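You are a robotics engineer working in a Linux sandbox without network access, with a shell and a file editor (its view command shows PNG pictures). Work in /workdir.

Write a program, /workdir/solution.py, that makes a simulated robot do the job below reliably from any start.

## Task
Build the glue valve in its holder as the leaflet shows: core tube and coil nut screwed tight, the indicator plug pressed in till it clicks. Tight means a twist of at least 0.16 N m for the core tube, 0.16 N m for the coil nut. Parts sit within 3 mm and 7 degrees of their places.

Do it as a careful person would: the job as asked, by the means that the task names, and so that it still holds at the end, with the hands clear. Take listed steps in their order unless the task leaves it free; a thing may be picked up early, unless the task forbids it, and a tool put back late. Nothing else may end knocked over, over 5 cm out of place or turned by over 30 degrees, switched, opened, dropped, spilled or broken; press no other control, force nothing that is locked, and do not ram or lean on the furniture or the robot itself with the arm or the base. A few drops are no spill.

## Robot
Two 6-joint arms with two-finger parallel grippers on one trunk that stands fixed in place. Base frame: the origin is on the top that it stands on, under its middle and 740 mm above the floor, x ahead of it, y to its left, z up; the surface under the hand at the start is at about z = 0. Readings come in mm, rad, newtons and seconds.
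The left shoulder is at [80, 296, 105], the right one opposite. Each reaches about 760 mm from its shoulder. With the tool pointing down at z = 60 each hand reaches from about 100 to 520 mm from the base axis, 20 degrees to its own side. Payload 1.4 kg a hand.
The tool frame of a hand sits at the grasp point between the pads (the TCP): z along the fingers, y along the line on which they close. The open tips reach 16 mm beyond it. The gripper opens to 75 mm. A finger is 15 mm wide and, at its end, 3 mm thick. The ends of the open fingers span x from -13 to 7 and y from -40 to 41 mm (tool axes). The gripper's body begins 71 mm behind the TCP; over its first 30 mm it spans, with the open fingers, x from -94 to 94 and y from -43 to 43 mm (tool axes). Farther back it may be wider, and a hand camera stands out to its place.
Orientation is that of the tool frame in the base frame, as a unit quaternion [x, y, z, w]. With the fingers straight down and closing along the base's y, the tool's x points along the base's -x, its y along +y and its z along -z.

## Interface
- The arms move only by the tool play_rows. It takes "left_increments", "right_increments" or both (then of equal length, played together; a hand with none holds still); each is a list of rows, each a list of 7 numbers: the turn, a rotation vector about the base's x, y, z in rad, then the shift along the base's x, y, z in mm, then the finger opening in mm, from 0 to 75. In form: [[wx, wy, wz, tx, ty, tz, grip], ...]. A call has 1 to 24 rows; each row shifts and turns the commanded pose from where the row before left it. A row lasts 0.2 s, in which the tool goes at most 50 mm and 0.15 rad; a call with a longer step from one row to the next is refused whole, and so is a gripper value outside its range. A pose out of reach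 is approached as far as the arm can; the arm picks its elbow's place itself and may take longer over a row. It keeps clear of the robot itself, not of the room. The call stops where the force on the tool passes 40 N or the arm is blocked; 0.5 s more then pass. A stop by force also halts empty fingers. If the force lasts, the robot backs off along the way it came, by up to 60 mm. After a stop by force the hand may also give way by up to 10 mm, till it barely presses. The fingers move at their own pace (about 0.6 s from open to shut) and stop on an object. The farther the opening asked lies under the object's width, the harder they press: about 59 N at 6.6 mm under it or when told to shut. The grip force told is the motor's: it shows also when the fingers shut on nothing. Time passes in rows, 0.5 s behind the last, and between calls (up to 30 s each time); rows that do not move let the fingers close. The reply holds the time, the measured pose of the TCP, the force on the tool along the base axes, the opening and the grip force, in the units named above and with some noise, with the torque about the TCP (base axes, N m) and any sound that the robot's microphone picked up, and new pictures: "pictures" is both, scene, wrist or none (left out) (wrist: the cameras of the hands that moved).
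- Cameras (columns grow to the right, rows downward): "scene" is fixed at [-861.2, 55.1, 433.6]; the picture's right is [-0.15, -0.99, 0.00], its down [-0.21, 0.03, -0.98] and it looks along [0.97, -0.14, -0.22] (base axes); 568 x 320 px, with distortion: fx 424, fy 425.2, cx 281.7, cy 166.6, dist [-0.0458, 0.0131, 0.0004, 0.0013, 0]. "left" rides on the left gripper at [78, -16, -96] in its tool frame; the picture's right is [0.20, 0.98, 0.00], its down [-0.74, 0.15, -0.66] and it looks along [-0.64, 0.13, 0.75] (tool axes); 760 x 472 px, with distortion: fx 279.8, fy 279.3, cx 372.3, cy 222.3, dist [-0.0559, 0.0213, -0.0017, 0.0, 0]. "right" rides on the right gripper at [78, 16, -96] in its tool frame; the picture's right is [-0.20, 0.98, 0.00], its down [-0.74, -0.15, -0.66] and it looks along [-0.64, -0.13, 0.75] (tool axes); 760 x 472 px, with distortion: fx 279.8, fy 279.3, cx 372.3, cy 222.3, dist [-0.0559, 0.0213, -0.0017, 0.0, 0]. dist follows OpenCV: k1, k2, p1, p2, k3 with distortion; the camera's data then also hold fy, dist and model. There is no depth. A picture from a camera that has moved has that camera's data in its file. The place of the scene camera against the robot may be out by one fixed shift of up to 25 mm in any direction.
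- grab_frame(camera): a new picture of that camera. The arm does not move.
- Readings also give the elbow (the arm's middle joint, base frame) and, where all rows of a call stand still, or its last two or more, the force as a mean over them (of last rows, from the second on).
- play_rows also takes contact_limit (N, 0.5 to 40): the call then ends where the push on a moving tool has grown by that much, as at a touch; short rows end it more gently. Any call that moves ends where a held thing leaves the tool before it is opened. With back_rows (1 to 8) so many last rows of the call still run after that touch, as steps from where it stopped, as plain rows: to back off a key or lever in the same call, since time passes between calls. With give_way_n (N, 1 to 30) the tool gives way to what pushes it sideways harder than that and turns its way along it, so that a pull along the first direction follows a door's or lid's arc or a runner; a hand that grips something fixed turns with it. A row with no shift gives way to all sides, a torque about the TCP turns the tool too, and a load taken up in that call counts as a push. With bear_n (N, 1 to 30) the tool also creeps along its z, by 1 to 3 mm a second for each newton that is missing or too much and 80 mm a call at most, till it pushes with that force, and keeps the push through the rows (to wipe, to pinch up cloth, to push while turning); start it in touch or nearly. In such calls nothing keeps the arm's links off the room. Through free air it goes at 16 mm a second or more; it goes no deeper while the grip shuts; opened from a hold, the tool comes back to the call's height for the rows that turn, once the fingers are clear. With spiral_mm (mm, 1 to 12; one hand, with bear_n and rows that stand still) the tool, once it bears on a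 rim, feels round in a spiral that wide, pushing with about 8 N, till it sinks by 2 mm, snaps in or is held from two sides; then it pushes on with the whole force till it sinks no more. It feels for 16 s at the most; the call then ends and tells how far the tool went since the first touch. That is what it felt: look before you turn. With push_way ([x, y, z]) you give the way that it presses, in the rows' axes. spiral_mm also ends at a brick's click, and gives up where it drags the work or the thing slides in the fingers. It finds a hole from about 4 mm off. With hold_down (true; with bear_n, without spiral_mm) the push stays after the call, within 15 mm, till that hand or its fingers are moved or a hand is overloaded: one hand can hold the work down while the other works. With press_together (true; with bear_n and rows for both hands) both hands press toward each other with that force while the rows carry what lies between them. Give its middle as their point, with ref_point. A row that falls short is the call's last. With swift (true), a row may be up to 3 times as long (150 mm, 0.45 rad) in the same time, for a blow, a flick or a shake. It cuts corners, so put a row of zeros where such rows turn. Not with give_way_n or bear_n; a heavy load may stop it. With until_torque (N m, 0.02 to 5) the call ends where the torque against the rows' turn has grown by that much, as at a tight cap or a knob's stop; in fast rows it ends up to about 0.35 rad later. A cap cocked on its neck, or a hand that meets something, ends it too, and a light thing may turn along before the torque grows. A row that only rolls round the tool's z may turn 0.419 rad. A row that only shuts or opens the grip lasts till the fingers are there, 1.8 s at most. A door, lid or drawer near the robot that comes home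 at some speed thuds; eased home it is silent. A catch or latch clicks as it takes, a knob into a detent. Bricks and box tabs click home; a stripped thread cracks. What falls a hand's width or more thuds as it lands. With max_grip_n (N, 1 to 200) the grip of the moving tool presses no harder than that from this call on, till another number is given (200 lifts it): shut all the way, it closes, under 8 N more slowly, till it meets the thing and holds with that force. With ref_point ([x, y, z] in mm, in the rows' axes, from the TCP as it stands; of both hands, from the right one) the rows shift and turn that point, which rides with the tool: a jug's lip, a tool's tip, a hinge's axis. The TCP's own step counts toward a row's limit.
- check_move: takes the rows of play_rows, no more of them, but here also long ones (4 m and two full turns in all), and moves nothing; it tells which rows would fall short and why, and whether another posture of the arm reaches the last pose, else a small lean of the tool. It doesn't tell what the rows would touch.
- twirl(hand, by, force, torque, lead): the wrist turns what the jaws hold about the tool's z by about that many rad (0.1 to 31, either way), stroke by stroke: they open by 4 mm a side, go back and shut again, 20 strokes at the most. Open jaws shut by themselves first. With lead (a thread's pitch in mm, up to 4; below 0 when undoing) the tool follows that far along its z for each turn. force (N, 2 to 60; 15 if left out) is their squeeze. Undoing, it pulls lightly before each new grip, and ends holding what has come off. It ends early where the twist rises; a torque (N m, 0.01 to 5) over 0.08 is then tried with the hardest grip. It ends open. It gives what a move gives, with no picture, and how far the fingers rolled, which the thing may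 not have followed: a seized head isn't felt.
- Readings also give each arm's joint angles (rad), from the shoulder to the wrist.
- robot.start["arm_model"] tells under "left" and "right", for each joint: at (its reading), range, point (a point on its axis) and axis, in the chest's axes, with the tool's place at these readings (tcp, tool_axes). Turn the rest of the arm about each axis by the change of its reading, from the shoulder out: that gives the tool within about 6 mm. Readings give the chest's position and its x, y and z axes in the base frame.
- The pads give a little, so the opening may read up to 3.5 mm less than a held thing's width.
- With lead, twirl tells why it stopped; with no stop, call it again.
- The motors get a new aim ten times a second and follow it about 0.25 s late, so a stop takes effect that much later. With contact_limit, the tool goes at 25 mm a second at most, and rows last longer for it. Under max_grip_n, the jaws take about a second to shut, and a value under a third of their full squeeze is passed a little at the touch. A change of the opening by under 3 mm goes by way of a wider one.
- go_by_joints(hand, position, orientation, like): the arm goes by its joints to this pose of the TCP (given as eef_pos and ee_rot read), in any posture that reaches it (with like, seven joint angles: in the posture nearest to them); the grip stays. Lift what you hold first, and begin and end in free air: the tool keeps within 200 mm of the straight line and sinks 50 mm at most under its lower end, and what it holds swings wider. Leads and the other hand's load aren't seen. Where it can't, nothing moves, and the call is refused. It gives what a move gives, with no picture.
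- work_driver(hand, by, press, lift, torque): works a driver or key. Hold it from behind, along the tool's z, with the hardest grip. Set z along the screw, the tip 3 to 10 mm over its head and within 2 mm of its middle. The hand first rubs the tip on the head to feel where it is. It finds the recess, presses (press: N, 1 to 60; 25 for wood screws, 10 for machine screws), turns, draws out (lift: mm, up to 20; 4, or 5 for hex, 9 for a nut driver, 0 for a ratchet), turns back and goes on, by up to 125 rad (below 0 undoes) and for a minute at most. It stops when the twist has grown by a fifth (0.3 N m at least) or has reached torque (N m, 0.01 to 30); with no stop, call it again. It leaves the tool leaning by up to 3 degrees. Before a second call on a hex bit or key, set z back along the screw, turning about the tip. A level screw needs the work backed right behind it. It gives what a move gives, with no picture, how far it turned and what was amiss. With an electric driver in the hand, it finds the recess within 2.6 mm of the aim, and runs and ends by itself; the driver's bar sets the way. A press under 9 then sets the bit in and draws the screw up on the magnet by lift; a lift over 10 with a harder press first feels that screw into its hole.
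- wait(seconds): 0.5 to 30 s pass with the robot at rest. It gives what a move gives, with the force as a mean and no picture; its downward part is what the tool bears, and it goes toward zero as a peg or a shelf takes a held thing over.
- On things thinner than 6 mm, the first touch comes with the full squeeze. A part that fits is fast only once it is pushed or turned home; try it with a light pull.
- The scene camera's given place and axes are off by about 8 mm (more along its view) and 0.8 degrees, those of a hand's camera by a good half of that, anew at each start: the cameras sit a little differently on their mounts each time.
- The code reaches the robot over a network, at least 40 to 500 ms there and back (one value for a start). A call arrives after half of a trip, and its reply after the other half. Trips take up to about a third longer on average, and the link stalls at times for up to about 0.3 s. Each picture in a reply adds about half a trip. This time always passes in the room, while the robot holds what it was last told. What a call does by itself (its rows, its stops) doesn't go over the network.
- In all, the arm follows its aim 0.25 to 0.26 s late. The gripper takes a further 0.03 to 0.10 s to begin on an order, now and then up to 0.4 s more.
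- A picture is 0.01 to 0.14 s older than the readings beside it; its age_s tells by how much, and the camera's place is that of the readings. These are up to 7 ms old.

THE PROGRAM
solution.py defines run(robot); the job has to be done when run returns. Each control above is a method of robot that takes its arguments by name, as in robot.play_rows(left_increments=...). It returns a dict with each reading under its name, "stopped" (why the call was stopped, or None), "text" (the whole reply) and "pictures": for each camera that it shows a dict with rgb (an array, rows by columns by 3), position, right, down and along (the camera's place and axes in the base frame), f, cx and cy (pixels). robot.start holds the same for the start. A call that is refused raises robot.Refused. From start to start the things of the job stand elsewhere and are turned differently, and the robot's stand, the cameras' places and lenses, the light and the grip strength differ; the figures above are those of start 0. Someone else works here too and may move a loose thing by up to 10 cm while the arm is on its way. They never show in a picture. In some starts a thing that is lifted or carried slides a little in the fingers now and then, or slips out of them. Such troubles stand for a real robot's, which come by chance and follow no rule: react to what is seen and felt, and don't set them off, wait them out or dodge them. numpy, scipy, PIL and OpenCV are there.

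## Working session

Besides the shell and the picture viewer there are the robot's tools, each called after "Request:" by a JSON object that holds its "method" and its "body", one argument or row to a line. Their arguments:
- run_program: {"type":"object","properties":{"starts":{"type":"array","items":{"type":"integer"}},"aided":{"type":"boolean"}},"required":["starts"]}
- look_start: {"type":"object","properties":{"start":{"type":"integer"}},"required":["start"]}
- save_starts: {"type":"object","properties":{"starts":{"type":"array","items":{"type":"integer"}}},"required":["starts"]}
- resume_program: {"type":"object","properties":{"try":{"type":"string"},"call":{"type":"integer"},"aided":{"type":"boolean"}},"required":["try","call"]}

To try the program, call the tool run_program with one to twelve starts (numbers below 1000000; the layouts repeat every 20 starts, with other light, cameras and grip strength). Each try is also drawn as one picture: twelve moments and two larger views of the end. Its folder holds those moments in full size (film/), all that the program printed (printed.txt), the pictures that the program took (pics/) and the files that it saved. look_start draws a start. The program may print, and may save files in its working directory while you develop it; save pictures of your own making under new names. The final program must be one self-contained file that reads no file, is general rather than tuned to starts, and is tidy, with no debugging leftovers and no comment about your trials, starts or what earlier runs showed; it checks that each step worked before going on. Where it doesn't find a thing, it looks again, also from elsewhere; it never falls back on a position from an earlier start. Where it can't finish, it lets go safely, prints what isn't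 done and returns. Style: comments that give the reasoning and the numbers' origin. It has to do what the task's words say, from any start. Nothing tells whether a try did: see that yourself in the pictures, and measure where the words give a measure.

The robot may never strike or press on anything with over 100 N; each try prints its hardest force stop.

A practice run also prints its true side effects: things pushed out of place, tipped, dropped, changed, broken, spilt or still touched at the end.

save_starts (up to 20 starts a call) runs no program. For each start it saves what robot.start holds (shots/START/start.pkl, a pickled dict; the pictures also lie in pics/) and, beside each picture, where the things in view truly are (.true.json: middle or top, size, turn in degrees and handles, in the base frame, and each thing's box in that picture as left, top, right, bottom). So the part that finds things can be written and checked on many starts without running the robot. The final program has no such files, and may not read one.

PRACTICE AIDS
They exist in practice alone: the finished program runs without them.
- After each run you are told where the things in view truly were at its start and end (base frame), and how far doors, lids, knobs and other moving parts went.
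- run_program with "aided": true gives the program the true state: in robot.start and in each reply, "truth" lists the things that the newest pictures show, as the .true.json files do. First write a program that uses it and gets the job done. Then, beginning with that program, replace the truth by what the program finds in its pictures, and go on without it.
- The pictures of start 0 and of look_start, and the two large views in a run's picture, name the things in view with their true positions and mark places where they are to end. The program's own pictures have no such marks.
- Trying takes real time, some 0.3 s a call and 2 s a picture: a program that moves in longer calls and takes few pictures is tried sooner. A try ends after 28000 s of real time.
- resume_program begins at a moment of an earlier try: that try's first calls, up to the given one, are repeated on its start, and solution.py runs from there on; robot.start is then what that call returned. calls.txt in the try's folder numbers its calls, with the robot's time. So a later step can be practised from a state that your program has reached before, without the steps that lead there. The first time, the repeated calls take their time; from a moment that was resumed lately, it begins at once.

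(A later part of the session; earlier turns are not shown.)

```bash
cd /workdir; cat src/g_world.py src/h_find.py src/i_room.py
```

```text
# ---------------------------------------------------------------- the bench as it is seen

class Shot(View):
    """A hand camera's picture, with the stance of the arm that took it."""

    def __init__(self, picture, arm):
        self.arm, self.stance = arm, (arm.q, arm.play)
        self.hand, self.seen = hand_model(round(arm.opening)), {}
        super().__init__(picture, np.eye(4))
        self.refresh()

    def refresh(self):
        self.frame = self.arm.camera_frame(*self.stance)
        self.T = self.frame[0]
        self.own_hand = self.hand, self.arm.tool_frame(*self.stance)[0]

    def free(self):
        """Mask of the pixels that the own hand does not hide."""
        uv = np.mgrid[1:self.size[1] + 2:3, 1:self.size[0] + 2:3][::-1].transpose(1, 2, 0)
        clear = np.isinf(first_hit([self.own_hand], self.eye, self.rays(uv).reshape(-1, 3)))
        clear = cv2.erode(clear.reshape(uv.shape[:2]).astype(np.uint8), np.ones((3, 3)))
        return cv2.resize(clear, None, fx=3, fy=3, interpolation=cv2.INTER_NEAREST)[:self.size[1], :self.size[0]] > 0

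    def floor(self):
        """Where each pixel's ray meets the bench."""
        return self.at_height(np.mgrid[:self.size[1], :self.size[0]][::-1].transpose(1, 2, 0), 0)

    def tint(self):
        """log(red / green), log(blue / green) and log(green), each less the bench's own.

        Taken against the wood, they hardly change with the light or the camera's colour cast.
        """
        r, g, b = np.log(cv2.GaussianBlur(self.rgb.astype(np.float32), (0, 0), .7) + 6).transpose(2, 0, 1)
        tint = np.dstack([r - g, b - g, g])
        wood = self.free & (norm(self.floor - self.eye) < 650)
        wood &= tint[..., 0] - tint[..., 1] > np.percentile((tint[..., 0] - tint[..., 1])[wood], 80) - .25
        return tint - np.median(tint[wood], axis=0)


class World:
    """The arms and the things, as far as they have been seen."""

    def __init__(self, start):
        self.belief = Belief({**Arm.blocks('right'), **Arm.blocks('left'), **dict.fromkeys(MODELS, 6)})
        self.arms = {name: Arm(name, start, self.belief) for name in HANDS}
        self.carrier = {}               # for each known thing: the arm that holds it, or None

    def frame(self, name):
        arm = self.carrier[name]
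        return self.belief.frame(name, arm.tool_frame() if arm else self.belief.ground())

    def at(self, name):
        return self.frame(name)[0]

    def placed(self, but=()):
        return [(MODELS[name], self.at(name)) for name in self.carrier if name not in but]

    def set_down(self, name, T, cov):
        self.carrier[name] = None
        self.belief.put(name, T, cov)

    def is_bare(self, spot, radius):
        return True

    def respin(self, name):
        """Turn a round part that lies about its own axis, till its x is up."""
        up = self.at(name)[2, :2]
        if norm(up) > .5:
            self.belief.value[name] = self.belief.value[name] @ turn(Z, heading(up))

    def hiding(self, shot, but=()):
        hands = [shot.own_hand] + [(hand_model(round(arm.opening)), arm.T) for arm in self.arms.values() if arm is not shot.arm]
        return hands + self.placed(but)

    def fit(self, shot, name, extra=0.):
        """Look for a known thing where it should be; `extra` widens the search."""
        shot.refresh()
        frame, hiding = self.frame(name), self.hiding(shot, but=[name])
        T, cov = frame[0], self.belief.cov(against(frame, shot.frame)) + self.blur(shot, name, frame[0]) + extra
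        middle = carry(T[:3, :3] @ corners_of(MODELS[name]).mean(0))[:3]
        return Fit(shot, MODELS[name], T, cov, hiding, shot.slide(MODELS[name], T, middle @ cov @ middle.T, hiding)[0])

    def slip(self, name):
        """How a held part may slide and turn between the pads (covariance in the tool's axes)."""
        held = self.belief.value[name]
        down = self.carrier[name].T[2, :3] * [1, 0, 1]
        cov = spread((2, .03, 2), (.1, 5, .1))
        cov[:3, :3] += 3 ** 2 * np.outer(down, down)
        return carry(held[:3, 3] - PAD) @ cov @ carry(held[:3, 3] - PAD).T

    @staticmethod
    def blur(shot, name, T):
        """What no number of edge points removes: a fifth of a pixel, and 0.2 mm in the model's size."""
        corners = corners_of(MODELS[name])
        lever, size = T[:3, :3] @ corners.mean(0), np.sort(np.ptp(corners, axis=0))[1] / 2
        sight = T[:3, 3] + lever - shot.eye
        cov = spread(.2 * norm(sight) / shot.K[0, 0], .2 + np.degrees(.1 / size))
        cov[:3, :3] += (.2 / size) ** 2 * np.outer(sight, sight)
        return carry(-lever) @ cov @ carry(-lever).T

    def absorb(self, shot, name, fit):
        frame = self.frame(name)
        damp = inv(np.eye(6) + fit.info @ self.blur(shot, name, frame[0]))
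        self.belief.learn(against(frame, shot.frame), damp @ fit.info, damp @ fit.pull)
        shot.refresh()

    def track(self, shot, names=None):
        """Fit the known things, the surest first. Leaves each one's quality in shot.seen."""
        doubt = {name: self.belief.cov(against(self.frame(name), shot.frame))[:3, :3].trace() for name in self.carrier}
        for name in sorted(names or doubt, key=lambda name: (name != 'holder', doubt[name])):
            if name == 'leaflet' or name != 'holder' and norm(self.at(name)[:3, 3] - shot.eye) > 380:
                continue
            fit, arm = self.fit(shot, name), self.carrier[name]
            if arm:
                slid = self.fit(shot, name, twice(arm.T) @ self.slip(name) @ twice(arm.T).T)
                if slid.quality > max(1.3 * fit.quality, .35):
                    self.belief.loosen(name, self.slip(name))
                    fit = slid
            if fit.count >= 20:
                shot.seen[name] = fit
                if fit.quality > .35 and fit.surprise < 5:
                    self.absorb(shot, name, fit)

    def attach(self, name, arm):
        """From now on a thing goes with this arm's tool, or (None) stays on the bench."""
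        frame, parent = self.frame(name), arm.tool_frame() if arm else self.belief.ground()
        self.belief.put(name, inv(parent[0]) @ frame[0], np.zeros((6, 6)), twice(parent[0]).T @ against(frame, parent))
        self.carrier[name] = arm

    def grasped(self, name, arm):
        """The fingers have shut: that moves a part to their middle and its axis into their plane."""
        self.attach(name, arm)
        held = self.belief.value[name]
        lever = held[:3, 2] * (held[:3, 2] @ (PAD - held[:3, 3]))
        self.belief.loosen(name, carry(-lever) @ spread((.25, 1, .25), (2, 1, 2)) @ carry(-lever).T)
        A = np.array([carry(lever)[1] / .2, np.r_[0, 0, 0, np.cross(held[:3, 2], Y)] / (.5 * DEG)])
        miss = -np.array([(held[1, 3] + lever[1]) / .2, held[1, 2] / (.5 * DEG)])
        self.belief.learn(np.eye(len(self.belief.P))[self.belief.rows[name]], A.T @ A, A.T @ miss)

    def learn_camera(self, arm, pictures):
        """Place the camera on its hand by the two fingertips.

        The brightest value of each pixel over several pictures leaves the dark fingers on a
        clean ground. The end of a finger, as it shows, is 6.5 mm ahead of the TCP, 1.6 mm
        outside its pad and 16 mm along the tool.
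        """
        key = arm.name, 'camera'
        given = self.belief.value[key]
        view = View({**pictures[0], 'rgb': np.max([p['rgb'] for p in pictures], axis=0)}, given)
        tips = np.array([[6.5, s * (arm.opening / 2 + 1.6), 16] for s in (1, -1)])
        seen = [finger_end(view.lab[..., 0], *uv) for uv in view.pixels(tips).astype(int)]
        tips, seen, normals = np.repeat(tips, 2, 0), np.repeat(seen, 2, 0), np.tile(np.eye(2), (2, 1))
        G = np.eye(len(self.belief.P))[self.belief.rows[key]]
        change = np.zeros(6)
        for _ in range(4):
            view.T = nudge(given, change)
            A = -view.sensitivity(tips, normals, view.eye) / .3         # good to 0.3 pixels
            pull = A.T @ (((seen - view.pixels(tips)) * normals).sum(1) / .3 + A @ change)
            change = np.linalg.solve(A.T @ A + inv(self.belief.cov(G)), pull)
        self.belief.learn(G, A.T @ A, pull)


def finger_end(lightness, u, v, zoom=6):
    """The highest pixel of the dark wedge that comes into the patch round (u, v) from below."""
    patch = cv2.resize(lightness[v - 45:v + 60, u - 50:u + 50], None, fx=zoom, fy=zoom, interpolation=cv2.INTER_CUBIC)
    level = (np.percentile(patch[-10 * zoom:], 3) + np.median(patch)) / 2
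    for _ in range(2):
        labels = cv2.connectedComponents((patch < level).astype(np.uint8))[1]
        rows, columns = np.nonzero(labels == np.bincount(labels[-5 * zoom:].ravel(), minlength=2)[1:].argmax() + 1)
        y = rows.min()
        x = columns[rows < y + 2.5 * zoom].mean()
        near = patch[max(y - 5 * zoom, 0):y + 10 * zoom, max(int(x) - 8 * zoom, 0):int(x) + 8 * zoom]
        level = np.percentile(near, [3, 70]).mean()
    return np.array([u - 50, v - 45]) + (np.array([x, y]) + .5) / zoom - .5


# ---------------------------------------------------------------- finding things

def blobs(mask, least):
    """Pixel lists of the connected regions of a mask."""
    n, labels, stats, _ = cv2.connectedComponentsWithStats(mask.astype(np.uint8))
    return [np.argwhere(labels == k)[:, ::-1] for k in range(1, n) if stats[k, cv2.CC_STAT_AREA] >= least]


def holder_guesses(world, shot):
    """Fits of the holder to the maroon patches of a picture, as (score, pose)."""
    shot.refresh()
    red, blue, light = shot.tint.transpose(2, 0, 1)
    maroon = shot.free & (red > .08) & (blue > -.1) & (red + blue > .22) & (light < -.2) & (norm(shot.floor - shot.eye) < 750)
    model, found = MODELS['holder'], []
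    for uv in blobs(cv2.morphologyEx(maroon.astype(np.uint8), cv2.MORPH_CLOSE, np.ones((7, 7))), 150):
        (x, y), size, angle = cv2.minAreaRect(shot.at_height(uv, 7)[:, :2].astype(np.float32))
        if not (90 < max(size) < 170 and 55 < min(size) < 120):        # the plate is 124 x 88
            continue
        for yaw in angle + np.arange(0, 360, 90):
            T = pose((x, y, 0)) @ turn(Z, yaw)
            start = shot.slide(model, T, np.diag([50, 50, 1]), [shot.own_hand])[0]
            fit = Fit(shot, model, T, spread(25, (4, 4, 8)), [shot.own_hand], start, (7, 5, 4, 3, 2, 1.5, 1.5))
            found.append((fit.quality * min(1, fit.count / 200) ** .5, fit))
    return sorted(found, key=lambda f: -f[0])


# ---------------------------------------------------------------- room to move

def finger_balls():
    """Balls (x, y from the pad, z, radius) that fill a finger's wedge."""
    balls = []
    for z in (14.5, 11, 7, 2, -4, -11, -20, -30, -41, -53):
        far, thick = np.interp(-z, [-14, 8, 58], [-2.7, -21.6, -62]), np.interp(-z, [-16, 8, 58], [3.2, 6.2, 26])
        r = thick / 2
        balls += [(x, r, z, r) for x in np.linspace(7.3 - r, far + r, int(np.clip((7.3 - far) / thick, 3, 5)))]
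    return np.array(balls)


FINGER = finger_balls()
PALM = np.array([(x, y, -75, 14) for x in (-58, -40, -22) for y in (-50, -25, 0, 25, 50)]
                + [(-44, 0, -112, 42), (-44, 0, -160, 42), (30, 0, -105, 24), (78, 16, -98, 22), (78, -16, -98, 22)])
POLE = [Lathe('grey', [(62, 0), (62, 110), (30, 110), (30, 900)])]      # the camera mast between the arms
HAND = np.vstack([FINGER, FINGER * [1, -1, 1, 1], PALM])
FINGERTIP = HAND[:, 2] > -25


def hand_balls(opening):
    """The hand's balls for an opening, or for a stack of them."""
    outward = np.outer(np.repeat([1, -1, 0], [len(FINGER), len(FINGER), len(PALM)]), [0, .5, 0, 0])
    return HAND + np.multiply.outer(opening, outward)


@functools.lru_cache
def part_points(name):
    """Points on a part's edges, as balls of no size."""
    points = np.vstack([solid.edges(eye, 7)[0] for solid in MODELS[name] for eye in (np.array([300, 200, 400.]), np.array([-300, -200, -400.]))])
    points = points[np.unique(np.round(points / 5), axis=0, return_index=True)[1]]
    return np.c_[points, np.zeros(len(points))]


def moved_balls(T, balls):
    centres = balls[..., :3] @ np.swapaxes(T[..., :3, :3], -1, -2) + T[..., None, :3, 3]
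    return np.concatenate([centres, np.broadcast_to(balls[..., 3:], centres.shape[:-1] + (1,))], -1)


def link_balls(arm, q):
    """Balls along the upper arm, forearm and wrist; the links are up to 80 mm thick."""
    joints = arm.links.chain(q)[1]
    share = np.linspace(0, 1, 6)[:, None]
    centres = np.concatenate([joints[..., k, None, :] * (1 - share) + joints[..., k + 1, None, :] * share for k in (1, 2)]
                             + [joints[..., 4:5, :]], -2)
    return np.concatenate([centres, np.full(centres.shape[:-1] + (1,), 45.)], -1)


def gap_to(placed, balls, far=40.):
    """Least distance, up to `far`, of each set of balls (n, m, 4) from (model, pose) pairs."""
    flat = balls.reshape(-1, 4)
    gap = np.full(len(flat), far)
    for model, T in placed:
        local, corners = apply(inv(T), flat[:, :3]), corners_of(model)
        outside = np.maximum(corners.min(0) - local, local - corners.max(0)).max(1)
        near = np.flatnonzero(outside - flat[:, 3] < gap)
        for solid in model if len(near) else ():
            gap[near] = np.minimum(gap[near], solid.distance(local[near]) - flat[near, 3])
    return gap.reshape(balls.shape[:-1]).min(-1)


def height_of(balls):
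    return (balls[..., 2] - balls[..., 3]).min(-1)
```

```bash
cd /workdir; cat src/j_motion.py src/k_plan.py src/l_handle.py
```

```text
# ---------------------------------------------------------------- moving

# Friction keeps each joint behind its aim: degrees going up and going down, and degrees more for
# each N m that it carries. Measured at the ends of slow moves.
LAG = np.array([[.3, .4, .85, .75, .8, .7], [.3, .45, 1.15, .55, .8, .9]]) * DEG
LAG_BY_LOAD = np.array([[0, .065, 0, 0, 0, 0], [0, .12, 0, .7, 0, 0]]) * DEG
LEVER = np.array([380, 380, 300, 240, 170, 90.])     # about how many mm of the hand a rad of each joint moves


class Rig:
    """The robot's controls, for arms that stick and trail."""

    def __init__(self, robot):
        self.robot, self.reply, self.world = robot, robot.start, World(robot.start)
        for arm in self.world.arms.values():
            arm.aim, arm.grip = arm.q, 75.
            arm.kick = np.zeros((2, 6))             # what a pulse needs beyond the lag to start a joint

    def call(self, control, **arguments):
        self.reply = getattr(self.robot, control)(**arguments)
        for arm in self.world.arms.values():
            arm.read(self.reply)
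        return self.reply

    def play(self, arm, aims, **options):
        """Give the motors these aims, one a row. Returns why the robot stopped, if it did."""
        path = [arm.aim]
        for aim in aims:
            change = change_to(*arm.links.tool(np.array([aim, path[-1]])))
            n = int(max(norm(change[:3]) / 45, norm(change[3:]) / .14)) + 1     # the limits of a row
            path += list(np.linspace(path[-1], aim, n + 1)[1:])
        poses = arm.links.tool(np.array(path))
        rows = [[*map(float, np.roll(change_to(b, a), 3)), float(arm.grip)] for a, b in zip(poses, poses[1:])]
        for first in range(0, len(rows), 24):
            self.call('play_rows', **{arm.name + '_increments': rows[first:first + 24]}, **options)
            if self.reply['stopped']:
                arm.aim = arm.q
                return self.reply['stopped']
        arm.aim = path[-1]

    @staticmethod
    def lag(arm, q, way):
        return np.where(way > 0, *LAG + LAG_BY_LOAD * abs(arm.links.weight(q)))

    def follow(self, arm, path, **options):
        """Lead the joints through these postures, each aim ahead by the joint's lag."""
        path = np.vstack([arm.q, path])
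        aims, way, mark = [], np.zeros(6), path[0]
        for q in path[1:]:
            clear = abs(q - mark) > .1 * DEG
            way, mark = np.where(clear, np.sign(q - mark), way), np.where(clear, q, mark)
            aims.append(q + way * self.lag(arm, q, way))
        aims = [np.clip(aim, *(arm.links.range + [.004, -.004]).T) for aim in aims]
        aims = [aim if abs(arm.links.angles(arm.links.tool(aim)) - aim).max() < .01 else q for aim, q in zip(aims, path[1:])]
        return self.play(arm, aims + aims[-1:], **options)

    def pulse(self, arm, wanted):
        """Move joints by fractions of a degree.

        A joint that is pulled steadily breaks loose with a jump of 0.3 degrees. A short pull
        that is taken back moves it by about 0.7 of what lies beyond a threshold; the
        thresholds are learnt from what each pulse did.
        """
        before, way = arm.q, np.sign(wanted)
        side = (way < 0).astype(int), np.arange(6)
        beyond = np.minimum(abs(wanted) / .7, abs(wanted) + .15 * DEG)
        size = 1.05 * self.lag(arm, before, way) + arm.kick[side] + beyond
        self.play(arm, [before + way * size] * 2 + [before + wanted])
        done = (arm.q - before) * way
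        short = abs(wanted) - done + np.where(done < .04 * DEG, .06 * DEG, 0)
        arm.kick[side] = np.clip(arm.kick[side] + abs(way) * np.clip(.8 * short, -.25 * DEG, .25 * DEG), -.5 * DEG, .7 * DEG)

    def settle(self, arm, goal, point=None, mm=.3, degrees=.6, height=.8, tries=12):
        """Bring the tool to a pose. `point` (tool frame) is what has to be right to `mm` sideways."""
        point = pose(np.zeros(3) if point is None else point)
        scale = 1 / np.r_[mm, mm, height, np.full(3, degrees * DEG)]
        subsets = np.array(list(itertools.product((0, 1), repeat=6)))
        for k in range(tries + 1):
            T = arm.T
            miss = change_to(goal @ point, T @ point) * scale
            if max(norm(miss[:2]), abs(miss[2]), norm(miss[3:])) < 1:
                return True
            if k == tries:
                return False
            # Each joint that moves adds an error of its own, so move as few as will do.
            J = scale[:, None] * (carry(T[:3, :3] @ point[:3, 3]) @ arm.links.jacobian(arm.q))
            A = J * subsets[:, None, :]
            steps = np.linalg.solve(A.transpose(0, 2, 1) @ A + np.eye(6), (miss @ A)[..., None])[..., 0]
            scatter = norm(J.T) * (.04 * DEG + .15 * abs(steps)) * subsets
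            self.pulse(arm, steps[(norm(miss - steps @ J.T) ** 2 + norm(scatter) ** 2).argmin()])

    def line(self, arm, goal, step=8., **options):
        """Go straight to a pose, `step` mm a row."""
        T = arm.T
        change = change_to(goal, T)
        n = int(max(norm(change[:3]) / step, norm(change[3:]) * 200 / step)) + 1
        path = arm.angles(np.array([nudge(T, change * k / n) for k in range(1, n + 1)]))
        if arm.links.slack(path).min() < 0:
            raise Trouble('a straight move leaves the reach of the %s arm' % arm.name)
        return self.follow(arm, path, **options)

    def held_by(self, arm):
        return next((name for name, carrier in self.world.carrier.items() if carrier is arm), None)

    def room(self, arm, q):
        """For postures: the distance from all known things, and the height above the bench."""
        held = self.held_by(arm)
        balls = hand_balls(arm.opening)
        if held:
            balls = np.vstack([balls, moved_balls(self.world.belief.value[held], part_points(held))])
        balls = np.concatenate([moved_balls(arm.tool(q), balls), link_balls(arm, q)[:, 2:]], 1)
        gap = np.minimum(gap_to(self.world.placed(but=[held]) + [(POLE, np.eye(4))], balls), self.gap_to_other_arm(arm, balls))
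        return np.c_[gap, height_of(balls)]

    def gap_to_other_arm(self, arm, balls):
        other, = set(self.world.arms.values()) - {arm}
        theirs = np.vstack([moved_balls(other.T, hand_balls(other.opening)[::3]), moved_balls(other.T, PALM), link_balls(other, other.q)])
        mine = balls[:, (balls[0, :, 3] > 10) | (np.arange(balls.shape[1]) % 5 == 0), None]
        return (norm(mine[..., :3] - theirs[:, :3]) - mine[..., 3] - theirs[:, 3]).min((1, 2)) - 10

    def route(self, arm, goal):
        """Postures from here to `goal` that keep 20 mm from things and 75 mm above the bench.

        The height clears any loose part, wherever someone may have put it. Both margins
        shrink toward the ends. Detours lift the hand by leaning the shoulder back.
        """
        ends = np.array([arm.q, goal])
        at_ends, chance = self.room(arm, ends), np.random.default_rng(0)
        lifts = [(a, b) for a in (0, 8, 16, 28) for b in (0, 8, 16, 28)]
        detours = [ends - np.outer(lift, [0, DEG, 0, 0, 0, 0]) for lift in sorted(lifts, key=sum)]
        detours += [ends + chance.normal([0, -.4, 0, 0, 0, 0], [.2, .5, .3, .4, .2, .5], (2, 6)) * k / 150 for k in range(20, 220)]
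        for via in detours:
            corners = [ends[0], *via, ends[1]]
            path = np.vstack([np.linspace(a, b, int(norm((b - a) * LEVER) / 12) + 2)[1:] for a, b in zip(corners, corners[1:])])
            if arm.links.slack(via).min() < min(2, arm.links.slack(ends).min()):
                continue
            from_ends = norm(arm.tool(path)[:, None, :3, 3] - arm.tool(ends)[:, :3, 3])
            needed = np.minimum([20, 75], (at_ends - 1 + from_ends[..., None] * [.1, .4]).min(1))
            if (self.room(arm, path) > needed).all():
                return corners
        raise Trouble('no free way for the %s arm' % arm.name)

    def travel(self, arm, goal):
        """Go to a posture through free air, slowly near both ends."""
        corners = np.array(self.route(arm, goal))
        arm.kick *= .6
        marks = np.r_[0, np.cumsum(norm(np.diff(corners, axis=0) * LEVER) + 1e-6)]
        steps, s = list(marks[1:]), 0
        while (s := s + min(42, 8 + .6 * min(s, marks[-1] - s))) < marks[-1] - 3:
            if abs(marks - s).min() > 4:
                steps.append(s)
        steps = np.unique(np.round(steps, 3))
        stopped = self.follow(arm, np.array([np.interp(steps, marks, joint) for joint in corners.T]).T)
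        if stopped:
            raise Trouble('the %s arm was stopped on its way: %s' % (arm.name, stopped))

    def fingers(self, arm, opening, force=200):
        arm.grip = opening
        self.play(arm, [arm.aim], max_grip_n=force)

    def picture(self, arm):
        self.play(arm, [arm.aim], pictures='wrist')
        return self.reply['pictures'][arm.name]

    def look(self, arm):
        """Take a picture and correct the poses of all that it shows."""
        shot = Shot(self.picture(arm), arm)
        self.world.track(shot)
        return shot


# ---------------------------------------------------------------- where parts go, and how to hold them

class Step:
    """How a part goes in: its nose (a height on it) enters at the mouth (a point) of its mate.

    Depths count down from there. clear: it passes over what is built so far. lead: the hand has
    to bring it this far. seat: it ends. grips: (height of the pads on it, its width there,
    directions, how poor a hold that is). yaws: its allowed turns against the mate, if it is not round.
    """

    def __init__(self, mate, mouth, nose, clear, lead, seat, grips, yaws=None, squeeze=30):
        self.mate, self.mouth, self.nose, self.clear, self.lead, self.seat = mate, mouth, nose, clear, lead, seat
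        self.grips, self.yaws, self.squeeze = grips, yaws, squeeze


ANY = range(0, 360, 10)
STEPS = {
    'body': Step('holder', (0, 0, 35.8), 0, -7, 10, 10, [(20, 36, (0, 180), 0), (33.5, 19.7, ANY, 3)], yaws=(0,)),
    'nozzle': Step('body', (0, 0, 35.3), 20.8, -28, 3.5, 26.5, [(32, 12.9, ANY, 0)]),
    'needle': Step('body', (0, 0, 35.3), 14.8, -22, 6, 8.5, [(30, 12.6, ANY, 0)]),
    'spring': Step('needle', (0, 0, 48), 0, -8, 6, 8, [(15.3, 12, ANY, 0)], squeeze=15),
    'tube': Step('body', (0, 0, 35.7), 0, -42, 5, 9.7, [(28, 17.8, ANY, 0)]),
    'coil': Step('tube', (0, 0, 50), 0, -22, 35, 35, [(20, 35.8, ANY, 0), (33.5, 35.8, ANY, 2)], yaws=(180,)),
    'nut': Step('tube', (0, 0, 64.8), 0, -7, 5, 14, [(11, 27, ANY, 0)]),
    'plug': Step('coil', (32.8, 0, 26), 0, -17, 9, 9, [(22, 17.8, (0, 180), 0), (27, 21.6, (90, 270), 3)], yaws=(0, 180)),
}


def place_of(world, name, depth, yaw=0):
    """A part's pose on its way into the valve."""
    step = STEPS[name]
    mouth = apply(world.at(step.mate), step.mouth)
    facing = heading(world.at('coil' if name == 'plug' else 'holder')[:, 0])
    return pose(mouth - (depth + step.nose) * Z) @ turn(Z, facing + yaw)


def lifted(T, heights):
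    """Poses (..., 4, 4) raised by each of some heights: (..., n, 4, 4)."""
    return pose(np.outer(heights, Z)) @ T[..., None, :, :]


@functools.lru_cache
def grasps_of(name):
    """All ways to hold a part with the pads parallel to its axis, as a table.

    `tool` is the tool's pose in the part's frame. Grasps of one `kind` differ only by a turn
    about that axis. A thin part that lies is held by the very ends of the pads.
    """
    rows = []
    for height, width, directions, poor in STEPS[name].grips:
        for lean, back in itertools.product(np.arange(-150, 151, 7.5), (0, 2, 3.5) if width < 14 else (0, 2)):
            if not back or 40 < abs(lean) < 140:
                tools = pose(height * Z) @ turn(Z, directions) @ turn(Y, 180 - lean) @ pose(-PAD - back * Z)
                free = gap_to([(MODELS[name], np.eye(4))], moved_balls(tools, hand_balls(width + 2))) > .5
                kind = len(rows)
                rows += [(tool, width, d, kind, poor + back / 2) for tool, d in zip(tools[free], np.array(directions)[free])]
    return np.rec.array(rows, [('tool', float, (4, 4)), ('width', float), ('direction', float), ('kind', int), ('poor', float)])


def resting(name, R, spot):
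    """The pose in which a part, turned by R, touches the bench with its middle over a spot."""
    points = apply(R, part_points(name)[:, :3])
    return pose(np.r_[spot - (points.min(0) + points.max(0))[:2] / 2, -points[:, 2].min()]) @ R


Move = collections.namedtuple('Move', 'cost arm grasp spot')       # spot None: into the valve


class Planner:
    def __init__(self, world, name):
        self.world, self.name, self.step, self.grasps = world, name, STEPS[name], grasps_of(name)
        self.things = world.placed(but=[name]) + [(POLE, np.eye(4))]

    def cost(self, arm, poses, openings):
        """How poorly an arm can run through each row of tool poses; infinite if it can't."""
        q = arm.angles(poses)
        slack = np.minimum(arm.links.slack(q), np.nan_to_num(q[..., 2]) / DEG - 30).min(1)
        ok = (slack > 2.5) & (abs(np.diff(q, axis=1)).max((1, 2)) < 1)
        cost = np.full(len(poses), np.inf)
        if ok.any():
            balls = moved_balls(poses[ok], hand_balls(np.broadcast_to(openings, ok.shape)[ok, None]))
            tips, rest = balls[:, :, FINGERTIP], np.concatenate([balls[:, :, ~FINGERTIP], link_balls(arm, q[ok])[:, :, 3:]], 2)
            gap, floor = gap_to(self.things, tips).min(1), height_of(tips).min(1)
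            wide = np.minimum(gap_to(self.things, rest), height_of(rest)).min(1)
            reach = norm(poses[ok, 0, :2, 3] - arm.links.base[:2])
            posture = (q[ok, 0, 4] / DEG / 60) ** 2 + (q[ok, 0, 5] / DEG / 100) ** 2 + (np.maximum(reach - 400, 0) / 100) ** 2
            with np.errstate(divide='ignore'):
                tight = [3, 1.5, 1, 10] / np.maximum(np.c_[slack[ok], gap - 1, floor - .7, wide - 5], 0)
            cost[ok] = posture + tight.sum(1)
        return cost

    def on_bench(self, arm, T, among=True):
        """The cost of each grasp for taking the part from a pose, or for leaving it there."""
        tools = T @ self.grasps.tool
        ok = among & (abs(tools[:, 2, 1]) < .08) & (tools[:, 2, 2] < -.5)       # pads upright, hand from above
        cost = np.full(len(tools), np.inf)
        if ok.any():
            cost[ok] = self.cost(arm, lifted(tools[ok], (0, 14, 30)), self.grasps.width[ok] + 12)
        return cost + self.grasps.poor + 6 * (1 + tools[:, 2, 2])

    def in_valve(self, arm, tools, widths):
        """The cost of leading the part in with these tool poses (in the frame of its place)."""
        low = place_of(self.world, self.name, self.step.lead) @ tools
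        ok = low[:, 2, 2] < -.3
        cost = np.full(len(tools), np.inf)
        cost[ok] = self.cost(arm, lifted(low[ok], np.linspace(0, self.step.lead - self.step.clear, 3)),
                             np.broadcast_to(widths, ok.shape)[ok] + 6)
        # A camera that looks from above tells best how far the part is off to the side.
        sight = low[:, :3, :3] @ unit(PAD - arm.belief.value[arm.name, 'camera'][:3, 3])
        return cost + 4 * (1 - sight[:, 2] ** 2) + 2 * (1 + low[:, 2, 2])

    def to_valve(self, arm):
        """The cost of each grasp at the valve, with the part turned as suits it best."""
        costs = np.min([self.in_valve(arm, turn(Z, yaw) @ self.grasps.tool, self.grasps.width) for yaw in self.step.yaws or (0,)], 0)
        for kind in () if self.step.yaws else np.unique(self.grasps.kind):
            costs[self.grasps.kind == kind] = costs[self.grasps.kind == kind].min()
        return costs

    def best_yaw(self, arm):
        """How to turn the part in the valve, as it sits in the hand now."""
        yaws = np.array(self.step.yaws or range(0, 360, 5))
        costs = self.in_valve(arm, turn(Z, yaws) @ inv(self.world.belief.value[self.name]), arm.opening)
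        return yaws[costs.argmin()] if np.isfinite(costs.min()) else None

    def plan(self, avoid=()):
        """The next move: into the valve, or first to a spot on the bench from where that goes well."""
        T, arms = self.world.at(self.name), list(self.world.arms.values())
        here = np.array([self.on_bench(arm, T) for arm in arms])
        for move in avoid:                          # what has failed is tried again only if nothing else is left
            here[arms.index(move.arm), norm((self.grasps.tool - move.grasp.tool)[:, :3, :3]).max(1) < .4] += 3
        there = np.array([self.to_valve(arm) for arm in arms])

        def best(costs, extra, spot):
            a, k = np.unravel_index(costs.argmin(), costs.shape)
            return Move(costs[a, k] + extra, arms[a], self.grasps[k], spot)

        moves = [best(here + there, 0, None)]
        if moves[0].cost > there.min() + 9 or np.isinf(there.min()):
            for spot in itertools.islice(self.spots(T), 250):
                onward = min((self.on_bench(arm, spot, c < there.min() + 4) + c).min() for arm, c in zip(arms, there))
                if np.isinf(onward) and T[2, 2] > -.7 and len(moves) + np.isfinite(moves[0].cost) > 1:
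                    continue
                leave = np.array([self.on_bench(arm, spot, c < here.min() + 4) for arm, c in zip(arms, here)])
                move = best(here + leave, 0, spot)
                moves += [move._replace(cost=3 + move.cost / 3 + min(onward, 60 - 20 * spot[2, 2]))] * int(np.isfinite(move.cost))
        move = min(moves, key=lambda move: move.cost)
        if np.isinf(move.cost):
            raise Trouble('neither hand can take the %s where it is' % self.name)
        return move

    def spots(self, T):
        """Poses for the part on free bench before the robot, in a mixed order."""
        chance = np.random.default_rng(1)
        tilts = (-90,) if self.name in ('nozzle', 'needle') else (0,) if T[2, 2] > -.7 else (-90, 90)
        for spot in chance.uniform((190, -330), (430, 330), (3000, 2)):
            if gap_to(self.things, np.array([[[*spot, 10, 0]]]), 100) > 60 and self.world.is_bare(spot, 45):
                yield resting(self.name, turn(Z, chance.uniform(0, 360)) @ turn(Y, chance.choice(tilts)), spot)


# ---------------------------------------------------------------- taking and leaving parts

class Hands(Rig):
    def other(self, arm):
        return next(other for other in self.world.arms.values() if other is not arm)

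    @staticmethod
    def stance(arm, inward, reach, height, pitch):
        """A posture with the tool in the arm's own plane; `inward` and `pitch` in degrees."""
        swivel = turn(Z, -inward * np.sign(arm.links.base[1]))
        return arm.angles(pose((*arm.links.base[:2], height)) @ swivel @ pose(reach * X) @ turn(Y, 180 - pitch))

    def park(self, arm):
        home = self.stance(arm, -10, 180, 160, 3)
        if norm(arm.q - home) > .1:
            self.travel(arm, home)

    def raised(self, arm, q, mm):
        """A posture with the tool higher by leaning the shoulder back, and no other joint moved."""
        return q - np.multiply.outer(mm, [0, 1, 0, 0, 0, 0]) / -arm.links.jacobian(q)[2, 1]

    def overhead(self, arm, T):
        """A posture over a tool pose, with the hand and its load clear of any loose part."""
        q = arm.angles(pose(30 * Z) @ T)
        return self.raised(arm, q, max(0, 76 - self.room(arm, q[None])[0, 1]))

    def viewpoint(self, arm, points, distances, across=None):
        """A free posture from which the camera shows these points, from the side of `across` if given."""
        target, eye = points.mean(0), self.world.belief.value[arm.name, 'camera'][:3, 3]
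        sights = (turn(Z, range(0, 360, 15))[:, None] @ turn(Y, range(110, 180, 12))).reshape(-1, 1, 1, 4, 4)
        # The target stands 22 degrees off the tool's axis: in the picture, and clear of the fingers.
        poses = pose(target) @ sights @ pose(np.outer(distances, -Z))[:, None] @ turn(Z, range(0, 360, 20)) @ turn(Y, 22) @ pose(-eye)
        q = arm.angles(poses.reshape(-1, 4, 4))
        q = q[(arm.links.slack(q) > 5) & (q[:, 2] > 25 * DEG)]
        eyes = arm.tool(q)[:, :3] @ np.r_[eye, 1]
        merit = -norm(eyes - target) / 150 - (q[:, 4] ** 2 + q[:, 5] ** 2) / 10
        if across is not None:
            merit += 2 * norm(np.cross(unit(target - eyes), unit(across))) + abs(np.cross(unit(target - eyes), unit(across))[:, 2])
        other = self.other(arm)
        hiding, found = self.world.placed() + [(hand_model(round(other.opening)), other.T)], []
        order = np.argsort(-merit)
        for some in np.array_split(order, len(order) // 100 + 1) if len(order) else ():
            for k in some[(self.room(arm, q[some]) > [35, 76]).all(1)][:30]:
                sight = points - eyes[k]
                found.append((merit[k] + 4 * np.mean(first_hit(hiding, eyes[k], unit(sight)) > norm(sight) - 1), k))
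            if len(found) > 100:
                break
        return q[max(found)[1]] if found else None

    def sees(self, arm, name, least=.35):
        fit = self.look(arm).seen.get(name)
        return fit is not None and fit.quality > least and fit.surprise < 5

    def take(self, name, move):
        """Pick a part up. False if it is not where it was, or did not come along."""
        world, arm, grasp = self.world, move.arm, move.grasp
        self.park(self.other(arm))
        self.fingers(arm, min(75, grasp.width + 26))
        self.travel(arm, self.overhead(arm, world.at(name) @ grasp.tool))
        if not self.sees(arm, name):
            return False
        arm.grip = grasp.width + 12
        self.line(arm, pose(30 * Z) @ world.at(name) @ grasp.tool)
        self.settle(arm, pose(30 * Z) @ world.at(name) @ grasp.tool, PAD, 2.5, 3, 6)
        self.line(arm, pose(14 * Z) @ world.at(name) @ grasp.tool, 5)
        if not self.sees(arm, name):
            return False
        self.settle(arm, pose(14 * Z) @ world.at(name) @ grasp.tool, PAD, 1.2, 1.5, 4)
        self.line(arm, pose(2 * Z) @ world.at(name) @ grasp.tool, 4)
        self.settle(arm, world.at(name) @ grasp.tool, PAD, .7, 1.5, .7)
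        if not self.sees(arm, name, .25):
            return False
        self.settle(arm, world.at(name) @ grasp.tool, PAD, .7, 1.5, .7)
        self.fingers(arm, 0, STEPS[name].squeeze)
        world.grasped(name, arm)
        self.look(arm)
        self.line(arm, pose(30 * Z) @ arm.T, 5)
        return self.sees(arm, name)

    def let_go(self, arm, name):
        """Open the fingers a little and lift them clear."""
        self.play(arm, [arm.q])
        self.world.attach(name, None)
        self.fingers(arm, arm.opening + 9)
        self.line(arm, pose(24 * Z) @ arm.T, 4)

    def put_down(self, name, arm, spot):
        world = self.world
        goal = lambda height: pose(height * Z) @ spot @ inv(world.belief.value[name])
        self.travel(arm, self.overhead(arm, goal(0)))
        self.line(arm, goal(12))
        self.look(arm)
        self.settle(arm, goal(8), PAD, 3, 1, 4)
        self.line(arm, goal(-1), 3)
        self.look(arm)
        self.let_go(arm, name)
        world.belief.loosen(name, spread((2, 2, 1), 2))
        self.look(arm)
```

```bash
cd /workdir; cat dev/log.py dev/common.py dev/steps.py dev/e2.py; cat lib.py m.sh mk.py
```

```text
import pickle, time, os, traceback
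np.set_printoptions(suppress=True,precision=2,linewidth=170)
class Logged:
    def __init__(s,robot): s._r=robot; s.start=robot.start; s.Refused=robot.Refused; s.log=[dict(call='start',args={},rep=robot.start,h=None,tag=None)]; s.t0=time.time(); s.truth={}; s.base=0
    def __getattr__(s,k):
        def f(**a):
            rep=getattr(s._r,k)(**a); s.log.append(dict(call=k,args=a,rep=rep,h=a.get('camera'),tag=TAG[0]))
            for t in rep.get('truth') or []: s.truth[SHORT.get(t['name'],t['name'])]=t
            if rep['stopped'] or 'sound' in rep or 'short' in rep['text'] or 'hear' in rep['text']: print('   !',len(s.log)-1,k,rep['stopped'],'|',rep['text'].split('time_s')[0][:300].replace('\n',' '),rep.get('sound'))
            return rep
        return f
    def save(s): pickle.dump(s.log,open('log.pkl','wb')); print('calls',len(s.log)-1,'real',round(time.time()-s.t0),'sim',s.log[-1]['rep']['time_s'])
TAG=['']
SHORT={'valve body':'body','brass nozzle':'nozzle','armature needle':'needle','return spring':'spring','core tube':'tube','round coil':'coil','coil nut':'nut','indicator plug':'plug','valve parts block':'rack'}
MMD=np.array([1,1,1,DEG,DEG,DEG])
import sys
def truth_pose(t):
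    n=SHORT.get(t['name'],t['name']); c=np.array(t['centre']); R=turn(Z,t['yaw']+180*(n=='coil')); off={'body':7.3,'coil':13.5}.get(n,0)
    if t['tilt']>45: return pose(c)@R@turn(X,90)@pose((0,0,-t['size'][2]/2))
    return pose(c)@R@pose((-off,0,-t['size'][2]/2))
def draw(view,things,hiding=(),pad=14,size=400,text=None,gamma=.75,centre=None,mm=45):
    U=[view.outline(m,T,[t for j,t in enumerate(things) if j!=i]+list(hiding),3.5)[1] for i,(m,T) in enumerate(things)]
    c=view.pixels(centre).clip(-500,1500); r=int(mm*280/norm(centre-view.eye)); k=size/(2*r); lo=c.astype(int)-r
    M=np.array([[k,0,(.5-lo[0])*k-.5],[0,k,(.5-lo[1])*k-.5]])
    im=cv2.warpAffine(np.ascontiguousarray(view.rgb[:,:,::-1]),M,(size,size),flags=cv2.INTER_CUBIC); im=(255*(im/255.)**gamma).astype(np.uint8)
    for uu,c in zip(U,[(0,255,0),(255,0,255),(0,255,255),(255,255,0),(0,0,255)]*4):
        for p in (uu-lo+.5)*k-.5:
            if 0<=min(p) and max(p)<size: cv2.circle(im,(int(round(p[0]*4)),int(round(p[1]*4))),3,c,-1,cv2.LINE_AA,2)
    im=cv2.rotate(im,cv2.ROTATE_180)
    if text: cv2.putText(im,str(text),(3,15),0,.5,(0,0,0),3); cv2.putText(im,str(text),(3,15),0,.5,(255,255,255),1)
    return im
def now(g): return len(g.robot.log)-1+g.robot.base
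def show(g,shot,name,text=''):
    W=g.world; n=now(g); os.makedirs('o',exist_ok=True)
    if name not in W.carrier: print(n,text,'(no %s)'%name); return
    c=apply(W.at(name),corners_of(MODELS[name]).mean(0))
    cv2.imwrite(f'o/{n:04d}.png',draw(shot,W.placed(),W.hiding(shot)[:2],centre=c,text=f'{n} {shot.arm.name[0]} {name} {text}'))
    T,G=W.frame(name); st=STEPS.get(name); t=g.robot.truth.get(name); fresh=any(SHORT.get(x['name'])==name for x in g.reply.get('truth') or []); rel=''; mate=None
    if st:
        p=apply(T,st.nose*Z); M,GM=W.frame(st.mate); m=apply(M,st.mouth); d=(p-m)@W.at('holder')[:3,:3]
        if norm(d[:2])<40: mate=st.mate; rel=f'xy {d[:2]} depth {-d[2]:.1f} sd {np.sqrt(W.belief.cov((carry(p-T[:3,3])@G-carry(p-M[:3,3])@GM)[:3]).diagonal())}'
    print(n,shot.arm.name[0],text,name,' '.join(f'{k[:3]}={v.quality:.2f}/{v.surprise:.1f}' for k,v in shot.seen.items() if k in(name,'holder',mate)),'|',rel,f'z {T[2,3]:.1f} tilt {angle_between(T[:3,2],Z):.1f}',*(('| true',[int(x) for x in t['centre']],'foot',int(t['foot_top_z'][0]),'tilt',t['tilt'],'yaw',int(t['yaw'])) if fresh else ()))
    g.robot.log[-1]['world']=(dict(W.belief.value),{k:v and v.name for k,v in W.carrier.items()},shot.T,shot.own_hand[1],text,name)
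_look=Rig.look
def look(g,arm,*a,**k):
    shot=_look(g,arm,*a,**k); f=sys._getframe(1)
    while f.f_code.co_name in('sees','look','<lambda>','<listcomp>','<genexpr>'): f=f.f_back
    show(g,shot,TAG[0] or 'holder',f.f_code.co_name); return shot
Rig.look=look
def checkpoint(g,tag):
    n=now(g); W=g.world
    pickle.dump((n,W.belief.value,W.belief.P,{k:v and v.name for k,v in W.carrier.items()},{h:{k:v for k,v in a.__dict__.items() if k not in('belief','links')} for h,a in W.arms.items()},{k:v for k,v in W.__dict__.items() if k not in('belief','arms','carrier','shots')}),open(f'ck_{tag}.pkl','wb'))
    print('CHECKPOINT',tag,n)
def restore(R,path,cls=None):
    n,value,P,car,arms,rest=pickle.load(open(path,'rb')); st=R.start; R.start=pickle.load(open(os.path.dirname(path)+'/first.pkl','rb')); pickle.dump(R.start,open('first.pkl','wb')); g=(cls or TOP)(R); R.start=st; R.base=n; W=g.world
    W.belief.value.update(value); W.belief.P=P; W.carrier={k:v and W.arms[v] for k,v in car.items()}; W.__dict__.update(rest)
    for h,d in arms.items():
        if 'lag' in d: d.pop('lag'); d.pop('kick')
        W.arms[h].__dict__.update(d)
    return g
TOP=[c for c in globals().values() if isinstance(c,type) and issubclass(c,Rig)][-1]
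stance=Hands.stance
def dev_survey(R):
    pickle.dump(R.start,open('first.pkl','wb')); g=TOP(R); W=g.world; shots=[]
    for arm in W.arms.values(): g.travel(arm,stance(arm,0,190,160,3))
    for arm in W.arms.values():
        P=[]
        for a in[(-10,190,165,3),(25,190,165,3),(60,190,165,3),(60,250,235,22),(25,250,235,22),(-10,250,235,22)]:
            g.travel(arm,stance(arm,*a)); P.append(g.picture(arm)); shots.append(Shot(P[-1],arm))
        W.learn_camera(arm,P); g.travel(arm,stance(arm,0,190,160,3))
    G=[(*x[0],sh) for sh in shots if (x:=holder_guesses(W,sh))]; sc,fit,sh0=max(G,key=lambda g:g[0]); T=fit.T
    sight=T[:3,3]-sh0.eye; p=sh0.eye+sight*sh0.eye[2]/-sight[2]
    W.set_down('holder',pose(p)@turn(Z,heading(T[:,0])),spread((30,30,.05),(.05,.05,8)))
    order=[sh0]+sorted([x for x in shots if x is not sh0],key=lambda x:(x.arm is not sh0.arm,norm(x.eye-p)))
    for sh in order: W.belief.fade((sh.arm.name,'rest'),0,np.diag(REST_SD**2)); W.track(sh)
    for n,t in R.truth.items():
        if n in MODELS: W.set_down(n,truth_pose(t),spread((3,3,.2),(.3,.3,2)))
    for sh in order: W.belief.fade((sh.arm.name,'rest'),0,np.diag(REST_SD**2)); W.track(sh,[n for n in W.carrier if n!='holder'])
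    for h in HANDS: W.belief.fade((h,'rest'),0,np.diag(REST_SD**2))
    print('holder',W.at('holder')[:3,3],heading(W.at('holder')[:,0])); checkpoint(g,'survey'); return g
_pulse=Rig.pulse
def pulse(g,arm,wanted):
    q,aim,kick=arm.q.copy(),arm.aim.copy(),arm.kick.copy(); _pulse(g,arm,wanted); g.robot.log[-1]['pulse']=(arm.name,q,aim,kick,wanted,arm.q.copy(),arm.aim.copy())
Rig.pulse=pulse
_play=Rig.play
def play(g,arm,aims,**k):
    q,aim=arm.q.copy(),arm.aim.copy(); r=_play(g,arm,aims,**k); g.robot.log[-1]['play']=(arm.name,q,aim,np.array(aims),arm.q.copy(),g.held_by(arm),sys._getframe(1).f_code.co_name); return r
Rig.play=play
def fetch(g,name):
    W=g.world; TAG[0]=name
    for k in range(3):
        if not STEPS[name].yaws: W.respin(name)
        m=Planner(W,name).plan(); G=m.grasp.tool; print('plan',name,round(m.cost,1),m.arm.name,'lean',np.copysign(angle_between(G[:3,2],-Z),-G[2,0]).round(),None if m.spot is None else m.spot[:3,3])
        ok=g.take(name,m); print('   took',ok,'opening',m.arm.opening)
        if not ok: raise Trouble('not taken')
        if m.spot is None: return m.arm
        g.put_down(name,m.arm,m.spot)
def depth(g,name): return place_of(g.world,name,0)[2,3]-g.world.at(name)[2,3]
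def above(g,arm,name,watch=True):
    W=g.world; step=STEPS[name]; yaw=Planner(W,name).best_yaw(arm); goal=lambda d:place_of(W,name,d,yaw)@inv(W.belief.value[name])
    g.travel(arm,arm.angles(goal(step.clear-3))); g.look(arm); other=g.other(arm)
    if watch:
        pts=np.vstack([apply(W.at(n),part_points(n)[:,:3]) for n in {name,step.mate}]); pts=pts[norm(pts-apply(W.at(step.mate),step.mouth))<45]
        q=g.viewpoint(other,pts,(170,200,240,290),apply(W.at(name),step.nose*Z)-arm.camera_frame()[0][:3,3]); print('view',q if q is None else q/DEG)
        if q is not None: g.travel(other,q); g.look(other)
    return goal
def hover(g,arm,name,goal,off=(0,0,0),watch=False,at=0):
    W=g.world; step=STEPS[name]; H=lambda:arm.tool(g.raised(arm,arm.angles(pose(off)@goal(at)),3.)); tip=apply(W.belief.value[name],step.nose*Z)
    if depth(g,name)<at-12: g.settle(arm,goal(step.clear),tip,1,1.5,3); g.line(arm,pose(2*Z)@H(),4)
    for k in range(3):
        n=now(g); ok=g.settle(arm,H(),tip,.35,1,1.2); print('   settle',ok,now(g)-n); g.look(arm)
        if watch: g.look(g.other(arm))
        if g.settle(arm,H(),tip,.5,1.3,1.5,tries=0): break
def enter(g,arm,name,to=9):
    g.follow(arm,g.raised(arm,arm.q,-np.arange(1,to-depth(g,name),1.))); print('   ENTER depth',depth(g,name).round(1),'lag',(arm.aim-arm.q)/DEG,g.reply[arm.name+'_force'])
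    return depth(g,name)>2.5
def lower(g,arm,name,goal,d):
    g.line(arm,goal(d),3); g.look(arm); print('   lag',(arm.aim-arm.q)/DEG,g.reply[arm.name+'_force'])
def seated(g,name):
    W=g.world; st=STEPS[name]; yaw=heading(W.at(name)[:,0])-heading(place_of(W,name,0)[:,0]); T=place_of(W,name,st.seat,yaw); M,G=W.frame(st.mate)
    W.belief.put(name,T,spread((.4,.4,1),(2,2,2) if name in('needle','spring') else (.7,.7,3)),carry(T[:3,3]-M[:3,3])@G)
def left(g,arm,name):
    g.let_go(arm,name); seated(g,name); g.look(arm)
def regoal(g,name):
    W=g.world; TAG[0]=name; yaw=heading(W.at(name)[:,0])-heading(place_of(W,name,0)[:,0]); return W.carrier[name],lambda z:place_of(W,name,z,yaw)@inv(W.belief.value[name])
def state(g,arm,name,text=''):
    W=g.world; T=W.at(name); d=(T[:3,3]-place_of(W,name,0)[:3,3]); h=arm.name
    print(now(g),text,'xy',d[:2],f'depth {-d[2]:.1f} tilt {angle_between(T[:3,2],Z):.1f} yaw {heading(T[:,0]):.0f} roll {arm.q[5]/DEG:.0f} lag',((arm.aim-arm.q)/DEG).round(1),g.reply[h+'_force'],g.reply[h+'_moment'])
def run(robot):
    R=Logged(robot)
    try:
        g=restore(R,'/workdir/runs/018_start1/ck_vertical.pkl'); W=g.world; name=TAG[0]='tube'; arm=W.arms['right']; d=7.1
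        y0=heading(arm.T[:,0]); tool=lambda y,up=0:pose(place_of(W,name,d)[:3,3]+(28+up)*Z)@turn(Z,y0+y)@turn(Y,180)@pose(-PAD); y=0
        def st(t):
            e=change_to(arm.T,tool(y))/MMD; h=arm.name; F=np.r_[g.reply[h+'_force'],g.reply[h+'_moment']]; tau=arm.links.jacobian(arm.q).T@(F*[.001,.001,.001,1,1,1])
            print(now(g),t,'err',e.round(1),f'roll {arm.q[5]/DEG:.0f} lag',((arm.aim-arm.q)/DEG).round(1),F[:3],F[5],'t5',tau[5].round(2))
        for k in range(4):
            g.fingers(arm,42); g.follow(arm,arm.angles(np.array([tool(a,1) for a in np.linspace(y,100,int((100-y)/7)+1)[1:]]))); y=100; st('back'); g.settle(arm,tool(y),PAD,.7,1.5,1.5); g.fingers(arm,0,12); st('shut')
            for j in range(7):
                d+=1.25*28/360; g.follow(arm,arm.angles(np.array([tool(y-a,-1) for a in (7,14,21,28)]))); y-=28; st(y)
            g.look(arm); checkpoint(g,f'stroke{k}')
    except Exception: traceback.print_exc()
    R.save()
import mk,pickle,glob,time,sys,json
from mont import mont
_s=mk.source(); open('/workdir/v/_all.py','w').write(_s)
exec(compile(_s,'/workdir/v/_all.py','exec'))
np.set_printoptions(suppress=True,precision=2,linewidth=170)
def load(n,s="*"): return pickle.load(open(glob.glob(f'/workdir/runs/{n:03d}_start{s}/log.pkl')[0],'rb'))
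def survey(s): return load(8 if s<10 else 9,s)
def draw(view,things,hiding=(),pad=14,size=420,text=None,gamma=.75):
    U=[view.outline(m,T,[t for j,t in enumerate(things) if j!=i]+list(hiding),2.5)[1] for i,(m,T) in enumerate(things)]
    u=np.vstack(U)
    if not len(u): u=np.array([[0,0],view.size])
    c=(u.min(0)+u.max(0))/2; r=int((u.max(0)-u.min(0)).max()/2+pad); k=size/(2*r); lo=c.astype(int)-r
    M=np.array([[k,0,(.5-lo[0])*k-.5],[0,k,(.5-lo[1])*k-.5]])
    im=cv2.warpAffine(np.ascontiguousarray(view.rgb[:,:,::-1]),M,(size,size),flags=cv2.INTER_CUBIC); im=(255*(im/255.)**gamma).astype(np.uint8)
    for uu,c in zip(U,[(0,255,0),(255,0,255),(0,255,255),(255,255,0),(0,0,255)]*4):
        for p in (uu-lo+.5)*k-.5: cv2.circle(im,(int(round(p[0]*4)),int(round(p[1]*4))),3,c,-1,cv2.LINE_AA,2)
    im=cv2.rotate(im,cv2.ROTATE_180)
    if text: cv2.putText(im,str(text),(3,15),0,.5,(0,0,0),3); cv2.putText(im,str(text),(3,15),0,.5,(255,255,255),1)
    return im
# m.sh RUNDIR n1 n2 ... (or a-b) -> v/a.png
cd /workdir; python3 - "$@" <<'P'
import sys,glob,os
from mont import mont
d=glob.glob('runs/'+sys.argv[1]+'*')[0]; have=sorted(int(f[:-4]) for f in os.listdir(d+'/o')); N=[]
for a in sys.argv[2:]:
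    lo,hi=(a.split('-')*2)[:2]; N+=[n for n in have if int(lo)<=n<=int(hi)]
N=N or have; mont([f'{d}/o/{n:04d}.png' for n in N[:15]],min(5,len(N)),'v/a.png',360); print(N)
P
import glob,sys
def source(skip=()):
    return ''.join(open(f).read() for f in sorted(glob.glob('/workdir/src/[a-z]_*.py')) if f.split('/')[-1][0] not in skip)
if __name__=='__main__':
    s=source()
    for f in sys.argv[1:]: s+='\n\n'+open(f).read()
    compile(s,'solution.py','exec'); open('/workdir/solution.py','w').write(s); print(s.count('\n'),'lines')
```

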